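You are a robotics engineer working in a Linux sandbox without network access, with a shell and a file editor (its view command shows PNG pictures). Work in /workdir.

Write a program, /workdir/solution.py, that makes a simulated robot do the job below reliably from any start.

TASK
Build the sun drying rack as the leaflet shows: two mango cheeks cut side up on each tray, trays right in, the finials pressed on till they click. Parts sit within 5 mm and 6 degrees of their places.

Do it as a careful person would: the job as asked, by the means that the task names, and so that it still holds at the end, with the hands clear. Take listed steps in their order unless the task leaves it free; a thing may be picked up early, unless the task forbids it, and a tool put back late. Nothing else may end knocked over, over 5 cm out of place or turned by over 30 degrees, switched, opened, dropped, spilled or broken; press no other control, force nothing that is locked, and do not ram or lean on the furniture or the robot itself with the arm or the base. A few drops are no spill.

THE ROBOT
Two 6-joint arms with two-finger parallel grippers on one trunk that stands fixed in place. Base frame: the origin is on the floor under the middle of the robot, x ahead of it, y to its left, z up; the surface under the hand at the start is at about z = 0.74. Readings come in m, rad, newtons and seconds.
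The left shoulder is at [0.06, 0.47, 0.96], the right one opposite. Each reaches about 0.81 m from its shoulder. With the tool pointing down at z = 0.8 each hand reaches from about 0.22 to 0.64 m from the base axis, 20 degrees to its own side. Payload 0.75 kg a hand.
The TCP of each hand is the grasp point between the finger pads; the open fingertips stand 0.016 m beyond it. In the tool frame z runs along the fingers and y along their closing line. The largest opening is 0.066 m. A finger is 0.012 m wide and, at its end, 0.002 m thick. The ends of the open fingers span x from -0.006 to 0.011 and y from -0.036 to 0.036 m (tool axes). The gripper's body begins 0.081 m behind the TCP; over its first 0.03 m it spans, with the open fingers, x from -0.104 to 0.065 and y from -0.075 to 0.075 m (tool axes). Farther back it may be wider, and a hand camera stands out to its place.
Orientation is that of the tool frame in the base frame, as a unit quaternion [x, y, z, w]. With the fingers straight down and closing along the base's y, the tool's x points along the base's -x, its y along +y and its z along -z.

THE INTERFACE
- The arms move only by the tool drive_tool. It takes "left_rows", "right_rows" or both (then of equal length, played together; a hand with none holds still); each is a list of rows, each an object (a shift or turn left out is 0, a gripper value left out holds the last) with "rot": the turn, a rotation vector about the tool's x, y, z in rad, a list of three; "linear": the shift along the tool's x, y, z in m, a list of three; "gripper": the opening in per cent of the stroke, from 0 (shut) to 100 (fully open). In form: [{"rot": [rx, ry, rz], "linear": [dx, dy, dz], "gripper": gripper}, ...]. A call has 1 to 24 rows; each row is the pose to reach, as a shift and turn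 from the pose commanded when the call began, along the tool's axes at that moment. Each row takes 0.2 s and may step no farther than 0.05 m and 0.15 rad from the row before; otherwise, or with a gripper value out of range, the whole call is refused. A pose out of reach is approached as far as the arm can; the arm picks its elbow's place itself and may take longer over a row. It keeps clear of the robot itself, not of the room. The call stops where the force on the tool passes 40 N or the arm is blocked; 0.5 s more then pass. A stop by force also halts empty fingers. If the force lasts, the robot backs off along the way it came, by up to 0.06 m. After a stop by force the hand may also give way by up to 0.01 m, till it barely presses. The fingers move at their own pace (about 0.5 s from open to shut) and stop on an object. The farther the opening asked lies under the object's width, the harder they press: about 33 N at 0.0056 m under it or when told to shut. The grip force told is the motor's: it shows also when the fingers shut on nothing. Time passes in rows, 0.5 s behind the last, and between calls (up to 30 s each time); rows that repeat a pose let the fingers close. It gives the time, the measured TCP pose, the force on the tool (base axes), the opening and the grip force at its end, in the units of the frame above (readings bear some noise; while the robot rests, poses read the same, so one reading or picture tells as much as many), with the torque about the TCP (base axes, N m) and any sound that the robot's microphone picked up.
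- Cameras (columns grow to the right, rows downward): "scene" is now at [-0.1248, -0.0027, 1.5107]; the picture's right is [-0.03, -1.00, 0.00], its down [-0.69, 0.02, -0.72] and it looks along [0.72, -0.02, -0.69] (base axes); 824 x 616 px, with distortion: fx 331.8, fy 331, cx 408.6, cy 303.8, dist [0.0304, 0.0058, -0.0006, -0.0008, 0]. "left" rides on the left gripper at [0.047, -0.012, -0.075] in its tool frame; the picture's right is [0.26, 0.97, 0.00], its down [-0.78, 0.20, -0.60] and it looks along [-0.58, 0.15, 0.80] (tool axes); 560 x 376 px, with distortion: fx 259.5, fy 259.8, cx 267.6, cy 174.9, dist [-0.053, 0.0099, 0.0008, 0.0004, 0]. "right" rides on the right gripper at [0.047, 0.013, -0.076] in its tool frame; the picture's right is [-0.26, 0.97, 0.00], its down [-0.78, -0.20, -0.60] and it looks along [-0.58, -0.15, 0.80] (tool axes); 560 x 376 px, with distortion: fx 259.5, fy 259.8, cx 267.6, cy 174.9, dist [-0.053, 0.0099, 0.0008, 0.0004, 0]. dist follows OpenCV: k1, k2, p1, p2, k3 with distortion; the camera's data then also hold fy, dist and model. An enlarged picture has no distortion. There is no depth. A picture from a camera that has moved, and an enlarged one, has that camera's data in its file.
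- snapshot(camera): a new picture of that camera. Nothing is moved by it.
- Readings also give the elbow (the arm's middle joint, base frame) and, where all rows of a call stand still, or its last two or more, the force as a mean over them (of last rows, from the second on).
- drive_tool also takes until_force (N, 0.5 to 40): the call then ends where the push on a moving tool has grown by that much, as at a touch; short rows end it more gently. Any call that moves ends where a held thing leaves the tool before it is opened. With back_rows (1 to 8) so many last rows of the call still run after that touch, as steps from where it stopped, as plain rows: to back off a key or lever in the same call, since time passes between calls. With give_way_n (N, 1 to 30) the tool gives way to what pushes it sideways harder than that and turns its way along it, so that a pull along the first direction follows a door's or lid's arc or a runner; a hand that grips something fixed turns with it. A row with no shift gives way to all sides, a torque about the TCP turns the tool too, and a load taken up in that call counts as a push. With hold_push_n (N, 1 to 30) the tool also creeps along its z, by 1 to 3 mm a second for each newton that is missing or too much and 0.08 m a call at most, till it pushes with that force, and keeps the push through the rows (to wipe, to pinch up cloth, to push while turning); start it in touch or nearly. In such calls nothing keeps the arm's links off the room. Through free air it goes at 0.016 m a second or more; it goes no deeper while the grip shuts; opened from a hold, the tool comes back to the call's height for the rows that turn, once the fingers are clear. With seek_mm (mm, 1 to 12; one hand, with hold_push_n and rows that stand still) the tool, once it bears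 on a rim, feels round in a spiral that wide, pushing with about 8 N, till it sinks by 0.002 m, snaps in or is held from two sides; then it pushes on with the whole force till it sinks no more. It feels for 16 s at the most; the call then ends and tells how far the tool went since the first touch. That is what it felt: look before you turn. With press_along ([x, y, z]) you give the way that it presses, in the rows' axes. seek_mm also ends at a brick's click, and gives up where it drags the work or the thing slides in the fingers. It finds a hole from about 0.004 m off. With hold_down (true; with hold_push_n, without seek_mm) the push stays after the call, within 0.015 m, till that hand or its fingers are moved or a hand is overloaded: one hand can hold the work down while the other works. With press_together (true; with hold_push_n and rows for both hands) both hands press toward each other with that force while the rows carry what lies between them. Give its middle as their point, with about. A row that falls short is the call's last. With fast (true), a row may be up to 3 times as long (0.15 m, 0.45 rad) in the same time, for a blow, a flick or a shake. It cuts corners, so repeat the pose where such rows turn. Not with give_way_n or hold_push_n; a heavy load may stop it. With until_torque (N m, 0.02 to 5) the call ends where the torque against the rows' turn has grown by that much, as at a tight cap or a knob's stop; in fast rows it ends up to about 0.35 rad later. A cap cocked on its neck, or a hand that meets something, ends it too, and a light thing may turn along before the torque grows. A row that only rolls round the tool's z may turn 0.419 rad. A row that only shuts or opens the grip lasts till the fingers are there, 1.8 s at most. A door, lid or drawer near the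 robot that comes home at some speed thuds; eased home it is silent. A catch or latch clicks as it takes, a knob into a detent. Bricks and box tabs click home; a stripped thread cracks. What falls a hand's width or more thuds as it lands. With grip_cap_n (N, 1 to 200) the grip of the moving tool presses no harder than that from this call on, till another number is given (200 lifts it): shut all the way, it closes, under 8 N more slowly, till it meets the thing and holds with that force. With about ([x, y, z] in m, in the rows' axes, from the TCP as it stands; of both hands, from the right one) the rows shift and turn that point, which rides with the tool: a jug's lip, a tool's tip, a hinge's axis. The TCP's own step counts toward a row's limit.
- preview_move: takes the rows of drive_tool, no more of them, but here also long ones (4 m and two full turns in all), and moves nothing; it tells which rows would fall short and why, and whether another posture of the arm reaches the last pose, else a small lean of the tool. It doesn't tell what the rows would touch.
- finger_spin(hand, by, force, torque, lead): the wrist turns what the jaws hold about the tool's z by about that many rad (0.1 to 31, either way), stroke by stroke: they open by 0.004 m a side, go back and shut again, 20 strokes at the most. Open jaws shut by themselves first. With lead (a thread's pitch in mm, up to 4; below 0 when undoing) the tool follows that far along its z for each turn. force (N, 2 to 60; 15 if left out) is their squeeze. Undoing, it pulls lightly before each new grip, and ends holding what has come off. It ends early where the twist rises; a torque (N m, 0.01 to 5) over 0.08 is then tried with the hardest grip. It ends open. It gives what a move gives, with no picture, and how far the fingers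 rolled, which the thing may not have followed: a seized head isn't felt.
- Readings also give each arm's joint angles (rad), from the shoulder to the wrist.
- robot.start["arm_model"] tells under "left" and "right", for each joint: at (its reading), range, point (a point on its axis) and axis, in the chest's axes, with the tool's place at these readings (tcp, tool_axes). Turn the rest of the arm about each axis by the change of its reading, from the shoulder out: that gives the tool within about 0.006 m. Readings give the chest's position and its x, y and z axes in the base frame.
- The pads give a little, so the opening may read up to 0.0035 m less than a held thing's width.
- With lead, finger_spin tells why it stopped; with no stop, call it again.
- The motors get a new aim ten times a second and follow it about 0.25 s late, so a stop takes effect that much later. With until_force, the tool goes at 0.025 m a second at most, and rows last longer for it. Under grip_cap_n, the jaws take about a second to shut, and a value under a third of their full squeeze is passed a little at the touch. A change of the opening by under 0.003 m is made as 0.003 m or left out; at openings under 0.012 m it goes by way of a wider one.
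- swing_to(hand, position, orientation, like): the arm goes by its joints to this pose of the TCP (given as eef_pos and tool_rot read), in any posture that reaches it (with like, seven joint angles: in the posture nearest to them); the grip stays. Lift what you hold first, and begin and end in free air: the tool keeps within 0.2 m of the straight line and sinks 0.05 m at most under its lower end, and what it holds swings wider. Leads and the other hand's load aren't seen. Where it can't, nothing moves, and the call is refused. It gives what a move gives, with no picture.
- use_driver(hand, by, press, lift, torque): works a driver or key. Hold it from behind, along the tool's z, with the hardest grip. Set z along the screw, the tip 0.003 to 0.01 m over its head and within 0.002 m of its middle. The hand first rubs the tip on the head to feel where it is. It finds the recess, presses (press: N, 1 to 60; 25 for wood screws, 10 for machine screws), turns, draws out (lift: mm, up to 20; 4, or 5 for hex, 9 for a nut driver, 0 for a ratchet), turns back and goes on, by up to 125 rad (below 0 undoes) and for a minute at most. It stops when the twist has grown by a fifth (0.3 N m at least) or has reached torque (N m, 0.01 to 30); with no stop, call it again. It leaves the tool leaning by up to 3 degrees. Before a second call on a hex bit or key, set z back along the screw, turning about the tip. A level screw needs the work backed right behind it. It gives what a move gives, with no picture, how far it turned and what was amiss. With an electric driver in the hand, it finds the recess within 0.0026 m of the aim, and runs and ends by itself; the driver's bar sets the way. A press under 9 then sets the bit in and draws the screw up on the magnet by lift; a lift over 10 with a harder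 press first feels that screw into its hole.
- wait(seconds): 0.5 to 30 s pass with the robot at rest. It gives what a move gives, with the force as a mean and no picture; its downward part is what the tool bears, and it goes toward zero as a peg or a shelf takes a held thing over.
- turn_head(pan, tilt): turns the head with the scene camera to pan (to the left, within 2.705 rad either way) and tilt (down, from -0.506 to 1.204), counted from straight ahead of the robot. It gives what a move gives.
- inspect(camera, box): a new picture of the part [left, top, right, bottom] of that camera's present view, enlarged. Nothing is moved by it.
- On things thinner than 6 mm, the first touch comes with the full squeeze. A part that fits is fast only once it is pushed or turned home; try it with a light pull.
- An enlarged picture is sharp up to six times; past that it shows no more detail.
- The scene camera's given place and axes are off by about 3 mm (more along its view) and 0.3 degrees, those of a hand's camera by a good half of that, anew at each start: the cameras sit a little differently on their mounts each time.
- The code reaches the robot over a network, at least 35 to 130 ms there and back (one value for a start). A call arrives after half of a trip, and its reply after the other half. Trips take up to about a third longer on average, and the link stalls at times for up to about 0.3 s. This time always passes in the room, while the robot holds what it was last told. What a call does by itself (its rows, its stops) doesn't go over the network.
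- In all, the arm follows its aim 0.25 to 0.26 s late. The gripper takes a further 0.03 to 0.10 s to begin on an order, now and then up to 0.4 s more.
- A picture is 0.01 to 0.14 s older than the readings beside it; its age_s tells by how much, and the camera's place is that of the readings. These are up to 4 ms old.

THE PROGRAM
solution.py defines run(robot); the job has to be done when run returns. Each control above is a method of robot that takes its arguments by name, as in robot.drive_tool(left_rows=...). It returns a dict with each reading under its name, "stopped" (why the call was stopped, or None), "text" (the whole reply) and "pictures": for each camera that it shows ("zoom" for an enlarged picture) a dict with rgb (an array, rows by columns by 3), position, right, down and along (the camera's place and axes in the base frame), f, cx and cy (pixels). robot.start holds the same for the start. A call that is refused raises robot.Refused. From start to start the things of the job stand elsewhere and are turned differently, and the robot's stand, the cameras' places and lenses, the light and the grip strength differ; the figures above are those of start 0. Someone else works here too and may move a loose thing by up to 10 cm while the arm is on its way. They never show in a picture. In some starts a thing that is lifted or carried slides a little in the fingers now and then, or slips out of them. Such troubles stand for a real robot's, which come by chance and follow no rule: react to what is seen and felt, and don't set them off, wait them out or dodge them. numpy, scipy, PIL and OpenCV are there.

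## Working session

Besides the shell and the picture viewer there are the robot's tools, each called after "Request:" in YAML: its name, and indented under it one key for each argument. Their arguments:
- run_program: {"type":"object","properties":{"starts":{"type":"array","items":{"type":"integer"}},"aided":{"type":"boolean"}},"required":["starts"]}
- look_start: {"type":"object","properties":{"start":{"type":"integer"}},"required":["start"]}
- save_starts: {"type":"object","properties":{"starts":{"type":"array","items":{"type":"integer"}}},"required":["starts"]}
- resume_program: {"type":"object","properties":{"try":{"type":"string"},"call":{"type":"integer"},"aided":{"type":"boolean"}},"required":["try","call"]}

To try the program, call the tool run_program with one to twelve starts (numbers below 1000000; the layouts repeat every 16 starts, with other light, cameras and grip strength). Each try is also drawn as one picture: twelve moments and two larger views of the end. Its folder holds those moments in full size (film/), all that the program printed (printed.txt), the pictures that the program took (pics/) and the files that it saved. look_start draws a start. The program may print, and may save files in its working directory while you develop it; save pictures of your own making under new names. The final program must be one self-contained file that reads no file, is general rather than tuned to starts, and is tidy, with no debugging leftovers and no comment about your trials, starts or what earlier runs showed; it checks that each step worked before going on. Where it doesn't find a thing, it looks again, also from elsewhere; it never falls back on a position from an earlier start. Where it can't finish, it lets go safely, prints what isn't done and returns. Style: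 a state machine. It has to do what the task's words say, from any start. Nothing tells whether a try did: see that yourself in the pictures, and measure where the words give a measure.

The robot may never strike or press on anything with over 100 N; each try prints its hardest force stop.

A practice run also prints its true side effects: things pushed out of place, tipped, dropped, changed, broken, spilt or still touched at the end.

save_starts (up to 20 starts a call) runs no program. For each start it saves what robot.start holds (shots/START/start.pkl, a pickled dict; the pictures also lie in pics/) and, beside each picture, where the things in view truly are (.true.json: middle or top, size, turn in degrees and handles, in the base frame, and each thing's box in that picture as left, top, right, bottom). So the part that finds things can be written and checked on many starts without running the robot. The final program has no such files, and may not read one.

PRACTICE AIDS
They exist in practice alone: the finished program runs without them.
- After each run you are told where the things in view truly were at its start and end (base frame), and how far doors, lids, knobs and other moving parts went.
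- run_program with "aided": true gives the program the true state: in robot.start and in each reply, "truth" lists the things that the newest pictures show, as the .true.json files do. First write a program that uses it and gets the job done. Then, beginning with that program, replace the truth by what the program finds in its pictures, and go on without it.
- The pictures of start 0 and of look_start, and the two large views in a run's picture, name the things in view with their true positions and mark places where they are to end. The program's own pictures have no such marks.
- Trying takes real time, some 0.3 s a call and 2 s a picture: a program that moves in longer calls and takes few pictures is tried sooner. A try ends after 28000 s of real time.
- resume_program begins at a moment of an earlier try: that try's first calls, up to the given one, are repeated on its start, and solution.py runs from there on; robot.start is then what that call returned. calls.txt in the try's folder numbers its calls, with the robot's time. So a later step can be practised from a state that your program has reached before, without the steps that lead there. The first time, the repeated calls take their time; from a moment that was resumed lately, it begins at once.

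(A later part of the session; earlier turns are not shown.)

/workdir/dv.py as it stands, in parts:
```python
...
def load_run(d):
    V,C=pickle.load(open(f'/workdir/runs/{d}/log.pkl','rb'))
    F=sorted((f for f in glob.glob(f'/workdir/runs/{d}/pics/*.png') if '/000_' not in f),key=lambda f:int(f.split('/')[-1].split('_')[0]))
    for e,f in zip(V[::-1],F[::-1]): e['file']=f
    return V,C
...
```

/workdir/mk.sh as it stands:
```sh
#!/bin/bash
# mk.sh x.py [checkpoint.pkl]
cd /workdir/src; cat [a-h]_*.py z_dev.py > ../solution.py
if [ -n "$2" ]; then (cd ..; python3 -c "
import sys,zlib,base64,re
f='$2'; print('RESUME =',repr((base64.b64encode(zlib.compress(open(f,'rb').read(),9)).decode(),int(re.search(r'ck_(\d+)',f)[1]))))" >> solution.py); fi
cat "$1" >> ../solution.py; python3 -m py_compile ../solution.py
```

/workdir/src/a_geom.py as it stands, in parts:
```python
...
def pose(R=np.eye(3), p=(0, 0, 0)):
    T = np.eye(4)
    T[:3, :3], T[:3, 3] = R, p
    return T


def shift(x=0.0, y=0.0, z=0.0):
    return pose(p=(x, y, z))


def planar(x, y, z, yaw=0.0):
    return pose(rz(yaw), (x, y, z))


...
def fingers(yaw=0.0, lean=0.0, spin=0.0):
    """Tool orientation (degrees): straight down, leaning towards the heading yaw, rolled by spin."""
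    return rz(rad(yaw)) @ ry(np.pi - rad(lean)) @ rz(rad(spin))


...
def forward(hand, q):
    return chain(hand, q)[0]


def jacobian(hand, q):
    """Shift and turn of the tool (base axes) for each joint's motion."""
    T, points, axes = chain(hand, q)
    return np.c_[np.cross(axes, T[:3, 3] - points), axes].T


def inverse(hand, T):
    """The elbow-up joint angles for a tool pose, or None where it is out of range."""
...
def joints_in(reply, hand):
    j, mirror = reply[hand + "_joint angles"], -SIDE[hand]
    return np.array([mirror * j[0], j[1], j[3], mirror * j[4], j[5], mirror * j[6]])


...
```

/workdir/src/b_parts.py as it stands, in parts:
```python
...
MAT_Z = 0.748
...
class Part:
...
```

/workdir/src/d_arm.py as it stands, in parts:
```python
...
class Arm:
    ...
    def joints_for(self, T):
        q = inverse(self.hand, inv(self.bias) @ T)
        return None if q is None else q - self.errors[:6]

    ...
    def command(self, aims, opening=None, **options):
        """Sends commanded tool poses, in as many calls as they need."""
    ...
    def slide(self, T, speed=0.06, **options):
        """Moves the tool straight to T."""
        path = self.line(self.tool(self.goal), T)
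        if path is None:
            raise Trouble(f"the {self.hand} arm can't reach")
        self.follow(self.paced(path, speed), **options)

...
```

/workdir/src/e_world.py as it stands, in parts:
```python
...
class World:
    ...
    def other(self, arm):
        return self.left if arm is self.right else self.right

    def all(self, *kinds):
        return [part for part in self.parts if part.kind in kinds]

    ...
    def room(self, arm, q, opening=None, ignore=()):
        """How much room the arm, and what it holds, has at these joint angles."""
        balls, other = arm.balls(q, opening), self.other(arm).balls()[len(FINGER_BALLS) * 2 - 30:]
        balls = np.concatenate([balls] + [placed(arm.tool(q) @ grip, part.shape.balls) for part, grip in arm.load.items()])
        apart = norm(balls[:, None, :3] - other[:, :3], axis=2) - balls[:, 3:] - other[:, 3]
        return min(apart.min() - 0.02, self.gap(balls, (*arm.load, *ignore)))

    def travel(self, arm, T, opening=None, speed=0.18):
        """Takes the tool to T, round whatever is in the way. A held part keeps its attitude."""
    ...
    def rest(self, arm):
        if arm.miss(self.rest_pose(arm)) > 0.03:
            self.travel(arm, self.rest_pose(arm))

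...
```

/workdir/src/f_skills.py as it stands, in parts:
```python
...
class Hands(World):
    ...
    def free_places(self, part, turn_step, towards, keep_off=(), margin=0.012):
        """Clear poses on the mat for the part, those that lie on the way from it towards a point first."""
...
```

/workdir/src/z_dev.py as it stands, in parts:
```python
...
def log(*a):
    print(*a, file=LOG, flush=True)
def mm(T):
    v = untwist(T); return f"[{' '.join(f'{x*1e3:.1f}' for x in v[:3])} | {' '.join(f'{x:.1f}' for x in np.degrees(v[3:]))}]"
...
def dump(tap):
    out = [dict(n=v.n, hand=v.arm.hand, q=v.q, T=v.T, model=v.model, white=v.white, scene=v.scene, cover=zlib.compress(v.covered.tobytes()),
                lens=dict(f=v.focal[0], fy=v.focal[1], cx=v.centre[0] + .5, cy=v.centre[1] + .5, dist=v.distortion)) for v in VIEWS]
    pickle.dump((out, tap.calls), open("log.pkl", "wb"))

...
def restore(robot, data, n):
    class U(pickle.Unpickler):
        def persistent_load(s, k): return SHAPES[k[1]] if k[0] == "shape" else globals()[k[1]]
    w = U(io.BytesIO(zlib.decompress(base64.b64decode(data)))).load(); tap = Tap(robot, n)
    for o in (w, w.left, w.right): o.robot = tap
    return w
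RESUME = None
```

```bash
cd /workdir && cat runs/013_start12/log.txt | cut -c1-260 | head -40
```

```text
spot [458.5 -100.2 762.3 | -22.6 128.4 10.6] [ 0.885  0.73   1.839 -2.061  0.48   2.525]
0 [ -1.424  17.863   1.516 -15.253  -3.208  15.239] [-4.6  -3.9   8.    0.   -0.03 -0.05] [ 0.055 -3.195 -0.148  0.034  0.744  0.024] [0.3 0.4 0.3 | 0.0 0.0 0.0]
4 [ -1.491  25.877   7.129  -0.278 -16.48   10.239] [-1.1  -2.9  13.7  -0.05 -0.26  0.02] [-0.753 -6.962 -3.068 -0.506  1.999 -0.116] [0.3 0.4 0.3 | 0.0 0.0 0.0]
8 [ -1.511  35.722  13.492  10.697 -18.752   4.239] [-0.7   0.   16.3   0.01 -0.32 -0.08] [ 0.177 -8.937 -4.87  -0.77   2.19  -0.025] [-0.7 1.5 -0.1 | 0.0 0.0 0.0]
12 [ -1.432  47.231  19.205  11.671 -24.024   3.239] [-0.8  -1.4  22.3   0.   -0.42 -0.06] [ -0.331 -12.007  -6.274  -0.984   3.047  -0.07 ] [-1.4 1.5 0.2 | 0.0 0.0 0.0]
16 [ -1.287  57.729  24.092  23.646 -28.295   3.239] [ 0.6  -0.2  26.4   0.01 -0.51 -0.09] [ -0.392 -14.634  -8.248  -1.267   3.667  -0.068] [-2.4 2.1 0.1 | 0.0 0.0 0.0]
20 [ -1.087  68.974  29.206  20.621 -34.567   4.239] [ 1.5   1.2  31.   -0.02 -0.52 -0.14] [ -0.209 -17.396 -10.215  -1.554   4.155  -0.057] [-3.2 1.6 0.1 | 0.0 0.0 0.0]
24 [ -0.076  81.908  34.526  20.596 -31.839   4.239] [ 0.6   3.1  35.4   0.01 -0.46 -0.27] [  0.751 -19.915 -11.867  -1.691   4.238   0.065] [-4.6 2.2 0.2 | 0.0 0.0 0.0]
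16 [ -0.228  64.205  24.265  -3.354 -11.295  11.239] [-1.1  -0.8  24.7   0.1   0.06  0.07] [  0.154 -13.108  -6.878  -0.975   2.596   0.041] [-3.9 2.3 0.6 | 0.0 0.0 0.0]
8 [ 0.151 39.713 13.426 -0.303 -6.752  4.239] [-0.5  -0.7  16.6   0.1   0.07 -0.01] [-0.109 -8.838 -4.632 -0.585  1.89   0.097] [-1.4 1.5 0.1 | 0.0 0.0 0.0]
0 [-0.071 16.036  3.377 -3.253 -1.208  3.239] [-0.4  -0.9   6.4   0.02 -0.04 -0.08] [-0.298 -3.324 -1.581 -0.147  0.882  0.054] [0.9 1.3 0.1 | 0.0 0.0 0.0]
t: 198.9
left_eef_pos: [0.3454, 0.355, 1.0233]
left_tool_rot: [0.205, 0.965, -0.033, 0.158]
left_wrist_force: [3.2, -1.5, -0.1]
left_mean force: [2.92, -1.48, -0.49]
left_torque: [-0.03, -0.03, -0.01]
left_opening: 0.0661
left_gripper_force: 0.1
left_joint angles: [0.374, -0.367, 0.0, 2.1, 0.014, 1.086, -0.051]
left_elbow: [0.0121, 0.4889, 1.2611]
right_eef_pos: [0.4712, -0.0974, 0.7663]
right_tool_rot: [-0.128, 0.885, 0.093, 0.438]
right_wrist_force: [-3.4, -4.6, 19.6]
right_mean force: [-3.74, -4.68, 16.53]
right_torque: [0.02, 0.09, 0.04]
right_opening: 0.0
right_gripper_force: 17.0
right_joint angles: [0.883, 0.754, 0.0, 1.817, -2.133, 0.503, 2.597]
right_elbow: [0.2181, -0.2782, 1.138]
right joints allow a turn about the tool's z of: [0.349, -5.585]
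chest position: [-0.0002, 0.0, 0.9601]
chest axes: [[1.0, 0.0, 0.0002], [0.0, 1.0, 0.0], [-0.0002, 0.0, 1.0]]
head pan, tilt: [-0.065, 0.85] [6.2 6.3 -0.2 | 0.0 0.0 0.0] [ -1.268  23.05  -21.036 -72.     23.     72.   ]
   # 119 210.6 ['stops so far: 1, the hardest at 51 N', 'stopped in row 12 (right hand): the force on the tool passed its limit at 51 N (the readings are from after the stop); the commanded pose is now the measured one']
Traceback (most recent call last):
  File "solution.py", line 1709, in run
    arm.slide(shift(z=-0.004) @ T, 0.02, free=False)
    ~~~~~~~~~^^^^^^^^^^^^^^^^^^^^^^^^^^^^^^^^^^^^^^^
  File "solution.py", line 733, in slide
```

```bash
cd /workdir && tail -5 runs/013_start12/calls.txt | cut -c1-200; python3 - <<'E'
from dv import *
V,C=load_run('013_start12')
for n,name,kw,r in C[-6:]:
    print(n,name,{k:(len(v) if 'rows' in k else v) for k,v in kw.items()},r['t'],np.array(r['right_eef_pos']),r['right_wrist_force'],r['right_torque'],joints_in(r,'right'))
    if n==C[-1][0]:
        for row in kw['right_rows']: print(np.array(row['linear']),np.array(row['rot']))
E
```

```text
115 198.9 s drive_tool
116 200.7 s drive_tool
117 206.5 s drive_tool
118 207.8 s drive_tool
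119 210.6 s drive_tool
114 drive_tool {'right_rows': 3} 196.0 [ 0.466 -0.103  0.766] [-0.4, -0.9, 6.4] [0.02, -0.04, -0.08] [ 0.883  0.733  1.834 -2.073  0.478  2.539]
115 drive_tool {'right_rows': 12, 'hold_push_n': 15, 'press_along': [0.7775291357740284, -0.007742533680974825, 0.6287992495182317]} 198.9 [ 0.471 -0.097  0.766] [-3.4, -4.6, 19.6] [0.02, 0.09, 0.04] [ 0.883  0.754  1.817 -2.133  0.503  2.597]
116 drive_tool {'right_rows': 6} 200.7 [ 0.456 -0.112  0.771] [4.6, 6.6, -7.7] [-0.04, -0.16, -0.07] [ 0.883  0.686  1.866 -1.925  0.435  2.386]
117 drive_tool {'right_rows': 24} 206.5 [ 0.357 -0.142  0.788] [-0.2, 2.1, 2.9] [-0.05, -0.04, 0.04] [ 0.681  0.45   2.115  1.351  0.356 -1.695]
118 drive_tool {'right_rows': 4} 207.8 [ 0.368 -0.141  0.769] [-3.8, -3.1, 4.1] [-0.18, -0.11, -0.09] [ 0.667  0.52   2.117  1.724  0.354 -2.128]
119 drive_tool {'right_rows': 12} 210.6 [ 0.376 -0.135  0.767] [-3.6, -3.4, 8.3] [0.06, -0.01, 0.09] [ 0.661  0.548  2.11   1.915  0.382 -2.335]
[-0.007 -0.002 -0.003] [ 0.008 -0.019 -0.007]
[-0.007 -0.002 -0.001] [ 0.009 -0.02  -0.007]
[-0.005 -0.003  0.   ] [ 0.009 -0.02  -0.007]
[-0.004 -0.003  0.002] [ 0.009 -0.02  -0.007]
[-0.002 -0.003  0.005] [ 0.009 -0.02  -0.007]
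[ 0.    -0.003  0.007] [ 0.009 -0.021 -0.007]
[ 0.002 -0.003  0.01 ] [ 0.009 -0.021 -0.007]
[ 0.004 -0.003  0.012] [ 0.01  -0.021 -0.007]
[ 0.006 -0.004  0.014] [ 0.01  -0.021 -0.007]
[ 0.007 -0.004  0.016] [ 0.01  -0.022 -0.007]
[ 0.009 -0.004  0.018] [ 0.01  -0.022 -0.007]
[ 0.009 -0.004  0.019] [ 0.01  -0.022 -0.007]
```

View /workdir/runs/013_start12/film.png

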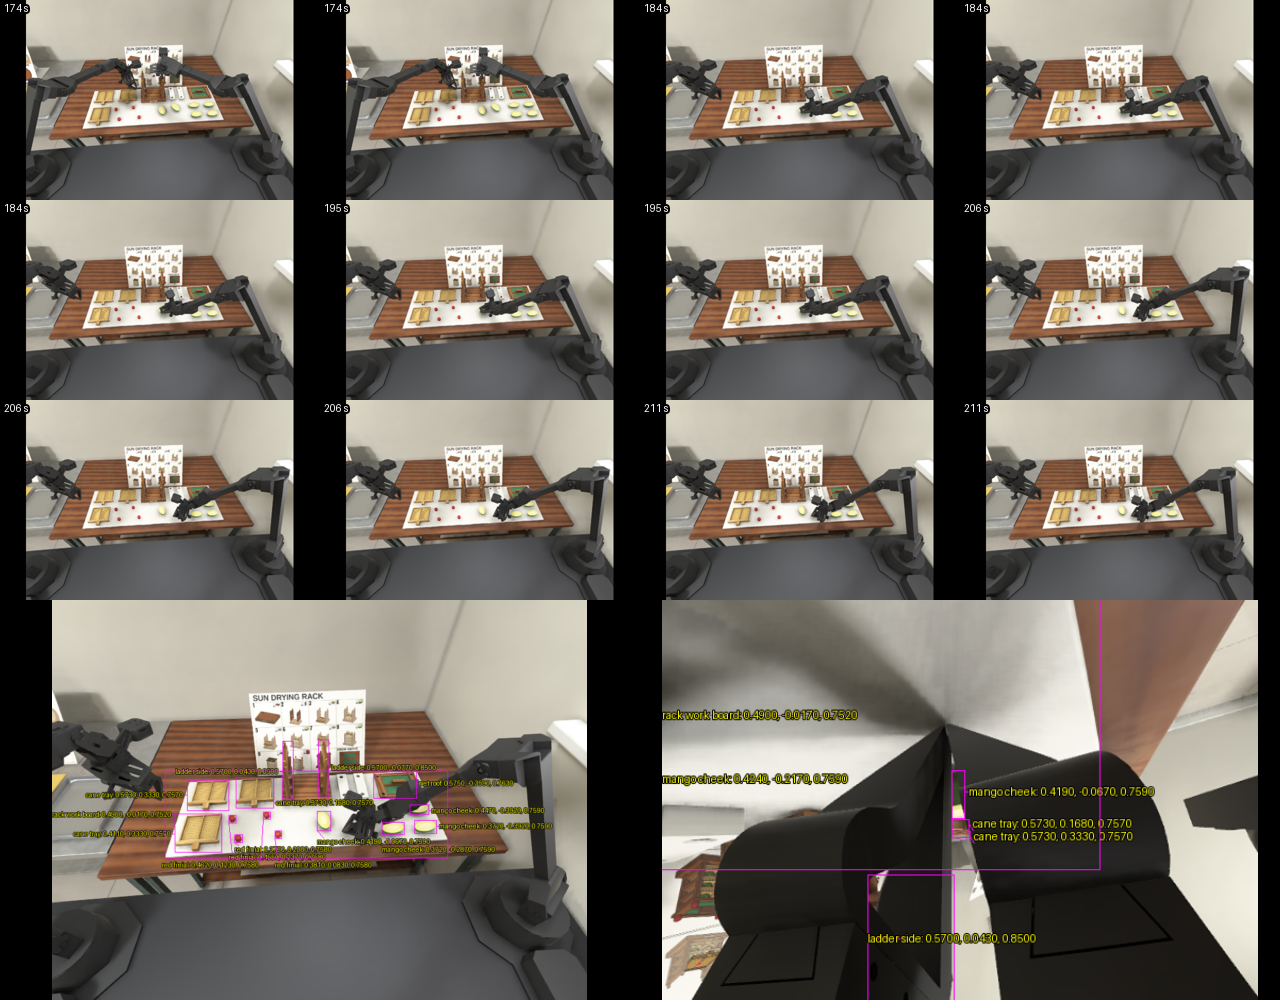

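```bash
cd /workdir && cat > src/x6.py <<'E'
def run(robot):
    w = restore(robot, *RESUME); tap = w.robot
    K = np.array([60, 260, 330, 45, 115, 45])
    out = []
    try:
        for arm, target, yaw, lean, spin in ((w.right, (.55, -.15, 0), 0, 55, 0), (w.right, (.42, -.1, 0), 70, 40, 40), (w.left, (.52, .1, 0), -10, 50, 0)):
            w.rest(w.other(arm)); h = arm.hand
            f = Part("finial", planar(*target[:2], MAT_Z))
            for spot in w.free_places(f, 360, np.array(target), margin=0.025):
                T = pose(fingers(yaw, lean, spin), spot[:3, 3] + [0, 0, .006]) @ shift(z=-0.016)
                q = arm.joints_for(T)
                if q is not None and w.room(arm, q, 0, w.all("mat")) > 0.0: break
            w.travel(arm, shift(z=0.025) @ T, 0)
            arm.slide(shift(z=-0.004) @ T, 0.02, free=False)
            c0 = inverse(h, arm.aim); q0 = arm.q
            J = jacobian(h, q0)
            log("spot", mm(T), q0)
            for F in ((0,0,0), (0,0,6), (0,0,12), (0,0,18), (0,0,24), (5,0,24), (-5,0,24), (0,5,24), (0,-5,24), (0,0,24), (0,0,12), (0,0,0)):
                c = c0 - J.T @ [*F, 0, 0, 0] / K
                arm.command([forward(h, c)] * 3)
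                r = arm.reply; W = np.r_[r[h + "_mean force"] if h + "_mean force" in r else r[h + "_wrist_force"], r[h + "_torque"]]
                out.append((h, c, arm.q, W))
                log(F, ((c - arm.q) * 1e3).round(), W, (jacobian(h, arm.q).T @ W).round(2), mm(shift(*-forward(h, q0)[:3, 3]) @ forward(h, arm.q) @ pose(forward(h, q0)[:3, :3].T)))
            arm.slide(shift(z=0.03) @ T, 0.05)
    except Exception as e:
        print("ended by", repr(e)); log(traceback.format_exc())
    pickle.dump(out, open("push.pkl", "wb")); dump(tap)
E
./mk.sh x6.py runs/009_start12/ck_0101_ladder.pkl
```

```text
(no output)
```

Request:
resume_program:
  try: "runs/009_start12"
  call: 101

```text
start 12: the program ran to its end; ended at 251 s after 48 calls; force stops 0; side effects: none; picture: runs/014_start12/film.png
truly, at the start (base frame, m): ladder side middle [0.575, -0.157, 0.842], turned -90.0 degrees; ladder side middle [0.575, -0.222, 0.842], turned -90.0 degrees; cane tray middle [0.573, 0.168, 0.757], turned -90.0 degrees; mango cheek middle [0.419, -0.067, 0.759], turned -78.0 degrees; mango cheek middle [0.438, -0.16, 0.759], turned -63.0 degrees; cane tray middle [0.573, 0.333, 0.757], turned -90.0 degrees; mango cheek middle [0.372, -0.287, 0.759], turned 5.0 degrees; mango cheek middle [0.447, -0.287, 0.759], turned 0.0 degrees; cane tray middle [0.411, 0.333, 0.757], turned -90.0 degrees; mango cheek middle [0.372, -0.392, 0.759], turned 10.0 degrees; mango cheek middle [0.447, -0.392, 0.759], turned 5.0 degrees; net roof middle [0.575, -0.359, 0.763], turned -90.0 degrees; red finial middle [0.375, 0.208, 0.758], turned -90.0 degrees; red finial middle [0.455, 0.237, 0.758], turned -58.0 degrees; red finial middle [0.381, 0.083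, 0.758], turned 162.0 degrees; red finial middle [0.462, 0.123, 0.758], turned 39.0 degrees
truly, at the end (base frame, m): ladder side middle [0.57, 0.043, 0.85], turned -90.0 degrees; ladder side middle [0.57, -0.077, 0.85], turned 90.0 degrees; cane tray middle [0.556, 0.194, 0.757], turned -90.0 degrees; mango cheek middle [0.419, -0.067, 0.759], turned -79.0 degrees; mango cheek middle [0.443, -0.145, 0.759], turned -75.0 degrees; cane tray middle [0.573, 0.333, 0.757], turned -90.0 degrees; mango cheek middle [0.372, -0.287, 0.759], turned 5.0 degrees; mango cheek middle [0.447, -0.287, 0.759], turned 0.0 degrees; cane tray middle [0.411, 0.333, 0.757], turned -90.0 degrees; mango cheek middle [0.372, -0.392, 0.759], turned 10.0 degrees; mango cheek middle [0.447, -0.392, 0.759], turned 5.0 degrees; net roof middle [0.575, -0.359, 0.763], turned -90.0 degrees; red finial middle [0.375, 0.208, 0.758], turned -90.0 degrees; red finial middle [0.381, 0.083, 0.758], turned 161.0 degrees; rack work board middle [0.49, -0.017, 0.752], turned -90.0 degrees; rack plinth middle [0.57, -0.017, 0.76], turned -90.0 degrees
```

```bash
cd /workdir && cat runs/014_start12/log.txt | cut -c1-200 | head -50
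```

```text
spot [464.9 -200.0 763.2 | 0.0 125.0 0.0] [ 0.83   0.697  2.019 -1.993  0.74   2.724]
(0, 0, 0) [-1. 19.  1. -7.  1. 10.] [-4.19 -4.46  9.81  0.02  0.13  0.  ] [-0.71 -3.39  0.12  0.23  1.32  0.02] [0.2 0.3 -0.2 | 0.1 -0.0 -0.1]
(0, 0, 6) [ 0. 28.  5. 16. -8. -8.] [-1.1  -0.54 11.36 -0.03 -0.12 -0.03] [ 0.04 -5.24 -2.3  -0.49  1.75 -0.01] [0.9 1.2 -0.3 | 0.6 -0.3 0.1]
(0, 0, 12) [  0.  39.  10.  14. -16.  -1.] [-2.02 -2.43 19.42 -0.07 -0.32 -0.02] [-0.48 -8.77 -3.52 -0.72  3.21 -0.05] [0.8 0.2 -0.4 | 0.4 -0.2 -0.2]
(0, 0, 18) [  0.  50.  14.  17. -24.   1.] [-0.37 -1.47 23.99  0.03 -0.07  0.13] [ -0.38 -11.19  -5.2   -1.16   3.66  -0.05] [0.8 -0.1 -0.4 | 0.4 -0.1 -0.3]
(0, 0, 24) [  1.  61.  19.  24. -31.  -2.] [-0.1   0.22 28.32 -0.07 -0.56 -0.11] [  0.01 -13.78  -7.02  -1.55   4.72   0.01] [0.8 -0.2 -0.5 | 0.5 -0.1 -0.4]
(5, 0, 24) [  0.  65.  23.  24. -36.   1.] [ 1.12 -0.66 31.7   0.02 -0.19  0.18] [ -0.4  -15.22  -7.68  -1.79   4.96  -0.09] [-5.3 8.8 -0.2 | 0.5 -0.1 0.8]
(-5, 0, 24) [ -1.  60.  15.  20. -25.   1.] [ 0.12  0.83 27.07 -0.06 -0.48 -0.19] [  0.12 -13.27  -6.93  -1.46   4.45   0.07] [6.3 -8.4 -0.2 | 0.5 -0.1 -1.4]
(0, 5, 24) [ -3.  65.  23.  32. -27.  -2.] [ 2.35  1.87 29.7   0.05 -0.06  0.22] [  0.41 -14.73  -8.2   -2.03   4.39  -0.08] [8.8 -13.4 -0.2 | 0.7 -0.1 -2.4]
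(0, -5, 24) [  3.  60.  14.  14. -31.   3.] [-1.42 -1.3  27.86 -0.04 -0.54 -0.11] [ -0.23 -13.18  -6.15  -1.28   4.62   0.01] [-8.1 13.6 -0.4 | 0.3 -0.0 1.9]
(0, 0, 24) [ -1.  62.  19.  27. -27.  -4.] [ 0.38  1.   28.6   0.03 -0.13 -0.06] [  0.25 -13.88  -7.24  -1.55   4.31   0.06] [0.3 1.5 -0.3 | 0.7 -0.0 -0.1]
(0, 0, 12) [ -0.  40.  12.   5. -16.   8.] [-2.19 -3.03 20.31  0.02  0.01  0.16] [-0.5  -8.93 -3.36 -0.73  2.99 -0.07] [1.0 -0.0 -0.0 | 0.3 -0.1 -0.3]
(0, 0, 0) [-1. 17.  4. -5. -1.  8.] [-2.04 -2.48  8.98  0.03  0.11  0.09] [-0.38 -3.59 -0.83 -0.13  1.21 -0.03] [0.8 0.7 -0.3 | 0.1 -0.2 -0.1]
spot [376.5 -129.7 766.3 | -39.0 145.7 45.0] [ 0.665  0.554  2.102  1.93   0.375 -1.637]
(0, 0, 0) [ -0.  19.  -4.  17.   2. -20.] [-8.42 -8.74 12.39 -0.26  0.07  0.01] [ 0.06 -3.13  2.14 -0.37  0.4  -0.02] [0.1 0.1 -0.0 | 0.0 -0.0 0.0]
(0, 0, 6) [-0. 28.  0.  1. -5. -8.] [-7.94 -9.8  17.2   0.13  0.21  0.22] [-0.23 -5.42  0.93 -0.21  1.12 -0.01] [0.4 0.4 -0.3 | 0.1 -0.1 0.0]
(0, 0, 12) [ -1.  38.   4. -13.  -8.   5.] [ -8.51 -11.66  25.06   0.02   0.3    0.24] [-0.62 -8.58 -0.24 -0.06  1.56  0.  ] [0.8 0.3 -0.3 | 0.0 -0.4 0.1]
(0, 0, 18) [  1.  49.  12.  16. -15. -30.] [-6.2  -6.07 23.38  0.32  0.19  0.02] [ 0.17 -9.09 -2.28  0.41  2.19  0.17] [0.5 0.2 -0.3 | 0.0 0.1 0.1]
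(0, 0, 24) [  1.  59.  15.   1. -20. -15.] [-6.36 -5.19 31.   -0.05  0.12 -0.06] [  0.43 -12.5   -4.18   0.57   2.7    0.11] [0.5 0.0 -0.4 | 0.0 -0.1 0.2]
(5, 0, 24) [ 29.  62.  20.  -7. -15. -11.] [  1.29 -12.18  34.32   0.23   0.23   0.24] [ -4.08 -14.44  -5.81   0.91   1.66   0.01] [0.6 -0.2 -0.5 | -0.1 -0.3 0.3]
(-5, 0, 24) [-27.  56.  11.  12. -22. -23.] [-11.73   1.03  26.04   0.2    0.2    0.11] [  4.39 -10.23  -2.86   0.14   3.94   0.08] [0.4 -0.1 -0.6 | -0.1 0.0 0.1]
(0, 5, 24) [-24.  62.  18.  -2. -30. -20.] [-6.76  6.57 26.56  0.3   0.07 -0.06] [  4.31 -12.05  -6.2    0.72   4.39   0.15] [0.5 -0.3 -0.3 | 0.2 0.1 -0.1]
(0, -5, 24) [ 26.  57.  11.  -5. -11. -13.] [ -2.45 -14.03  32.1    0.     0.19   0.09] [ -3.56 -12.52  -3.44   0.61   1.23   0.05] [0.6 0.2 -0.4 | -0.0 -0.1 -0.1]
(0, 0, 24) [ -2.  61.  14. -16. -15.  -1.] [-6.25 -6.72 32.22 -0.13  0.19  0.03] [ -0.01 -12.81  -4.05   0.49   2.55   0.06] [0.6 0.5 -0.0 | -0.1 -0.4 0.1]
(0, 0, 12) [ -0.  38.   8.  15.  -7. -25.] [-6.77 -7.   19.82  0.12  0.25  0.24] [ 0.29 -7.1  -0.8  -0.01  1.69 -0.01] [0.5 0.4 -0.4 | -0.1 -0.0 0.1]
(0, 0, 0) [-1. 16. -1. 13.  2. -9.] [-6.39 -6.4  10.79 -0.07  0.03  0.06] [ 0.17 -3.15  1.11 -0.24  0.6  -0.04] [1.0 0.8 -0.2 | -0.0 -0.4 0.3]
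spot [447.9 62.1 764.3 | 11.3 129.6 -5.3] [-1.038  0.807  1.645  1.587  0.55  -2.236]
(0, 0, 0) [-1. 14.  2.  7. -4. -7.] [-3.83  5.86  6.32  0.07 -0.12  0.16] [ 0.71 -2.14  0.63 -0.18  1.13 -0.03] [-0.1 -0.3 -0.4 | 0.1 0.2 0.1]
(0, 0, 6) [ -1.  25.  10.  -4.  -9. -10.] [-1.18  2.45 11.15  0.05 -0.2  -0.04] [ 0.37 -5.76 -2.43  0.68  1.25  0.1 ] [0.3 -1.1 -0.3 | 0.2 0.0 -0.2]
(0, 0, 12) [ -1.  38.  16. -15.  -9.  -7.] [ 0.62 -0.95 15.36  0.07 -0.31  0.14] [ 0.05 -8.92 -5.14  1.19  1.5   0.02] [0.0 -1.7 -0.5 | 0.1 0.1 -0.3]
(0, 0, 18) [ -1.  51.  21. -25. -13.  -3.] [ 1.06 -0.81 19.89 -0.02 -0.1   0.02] [  0.17 -11.45  -6.51   1.45   1.69  -0.01] [-0.0 -1.8 -0.5 | -0.1 0.2 -0.2]
(0, 0, 24) [  0.  64.  26. -34. -17.   4.] [ 2.42 -3.21 25.35 -0.06 -0.08 -0.07] [ -0.23 -15.08  -9.18   2.07   1.86   0.02] [-0.7 -2.3 -0.6 | -0.4 0.3 -0.0]
(5, 0, 24) [ -0.  65.  30. -30. -23.  -8.] [ 1.86 -1.45 27.1   0.   -0.32 -0.24] [  0.07 -15.75  -9.09   2.33   2.25   0.23] [-16.1 -14.9 -0.9 | -0.0 0.3 -2.1]
(-5, 0, 24) [  1.  63.  20. -31. -12.   6.] [ 1.76 -3.82 22.04  0.04 -0.26  0.16] [ -0.59 -13.26  -8.25   1.82   1.71  -0.03] [13.7 11.5 -0.6 | -0.3 0.3 2.0]
(0, 5, 24) [ -4.  62.  21. -23. -21. -12.] [-1.11  1.6  26.16  0.08 -0.4   0.14] [  0.23 -14.39  -7.31   1.71   2.58   0.06] [-12.6 -12.2 -0.5 | 0.2 0.2 -2.1]
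(0, -5, 24) [  0.  70.  27. -34. -12. -10.] [ 0.78  0.14 28.43 -0.04 -0.22 -0.29] [  0.09 -16.1   -8.8    2.23   2.33   0.2 ] [11.9 10.6 -0.4 | 0.1 0.3 1.6]
(0, 0, 24) [ -3.  66.  24. -22. -20.  -8.] [-0.12  0.19 26.18  0.03 -0.27  0.16] [  0.18 -14.69  -7.88   1.75   2.4   -0.03] [0.1 0.4 -0.8 | -0.0 0.4 0.3]
(0, 0, 12) [-3. 41. 12. -9. -8. -8.] [-0.55  1.91 15.95 -0.01 -0.13 -0.12] [ 0.36 -8.61 -4.18  1.06  1.49  0.1 ] [0.1 -0.4 -0.2 | -0.0 0.4 0.0]
(0, 0, 0) [ -2.  14.   4.  10.  -0. -14.] [-0.57  1.68  4.2  -0.04  0.07 -0.02] [ 0.36 -2.   -0.63  0.1   0.44 -0.03] [-0.2 -1.2 -0.4 | 0.2 0.3 -0.2]
```

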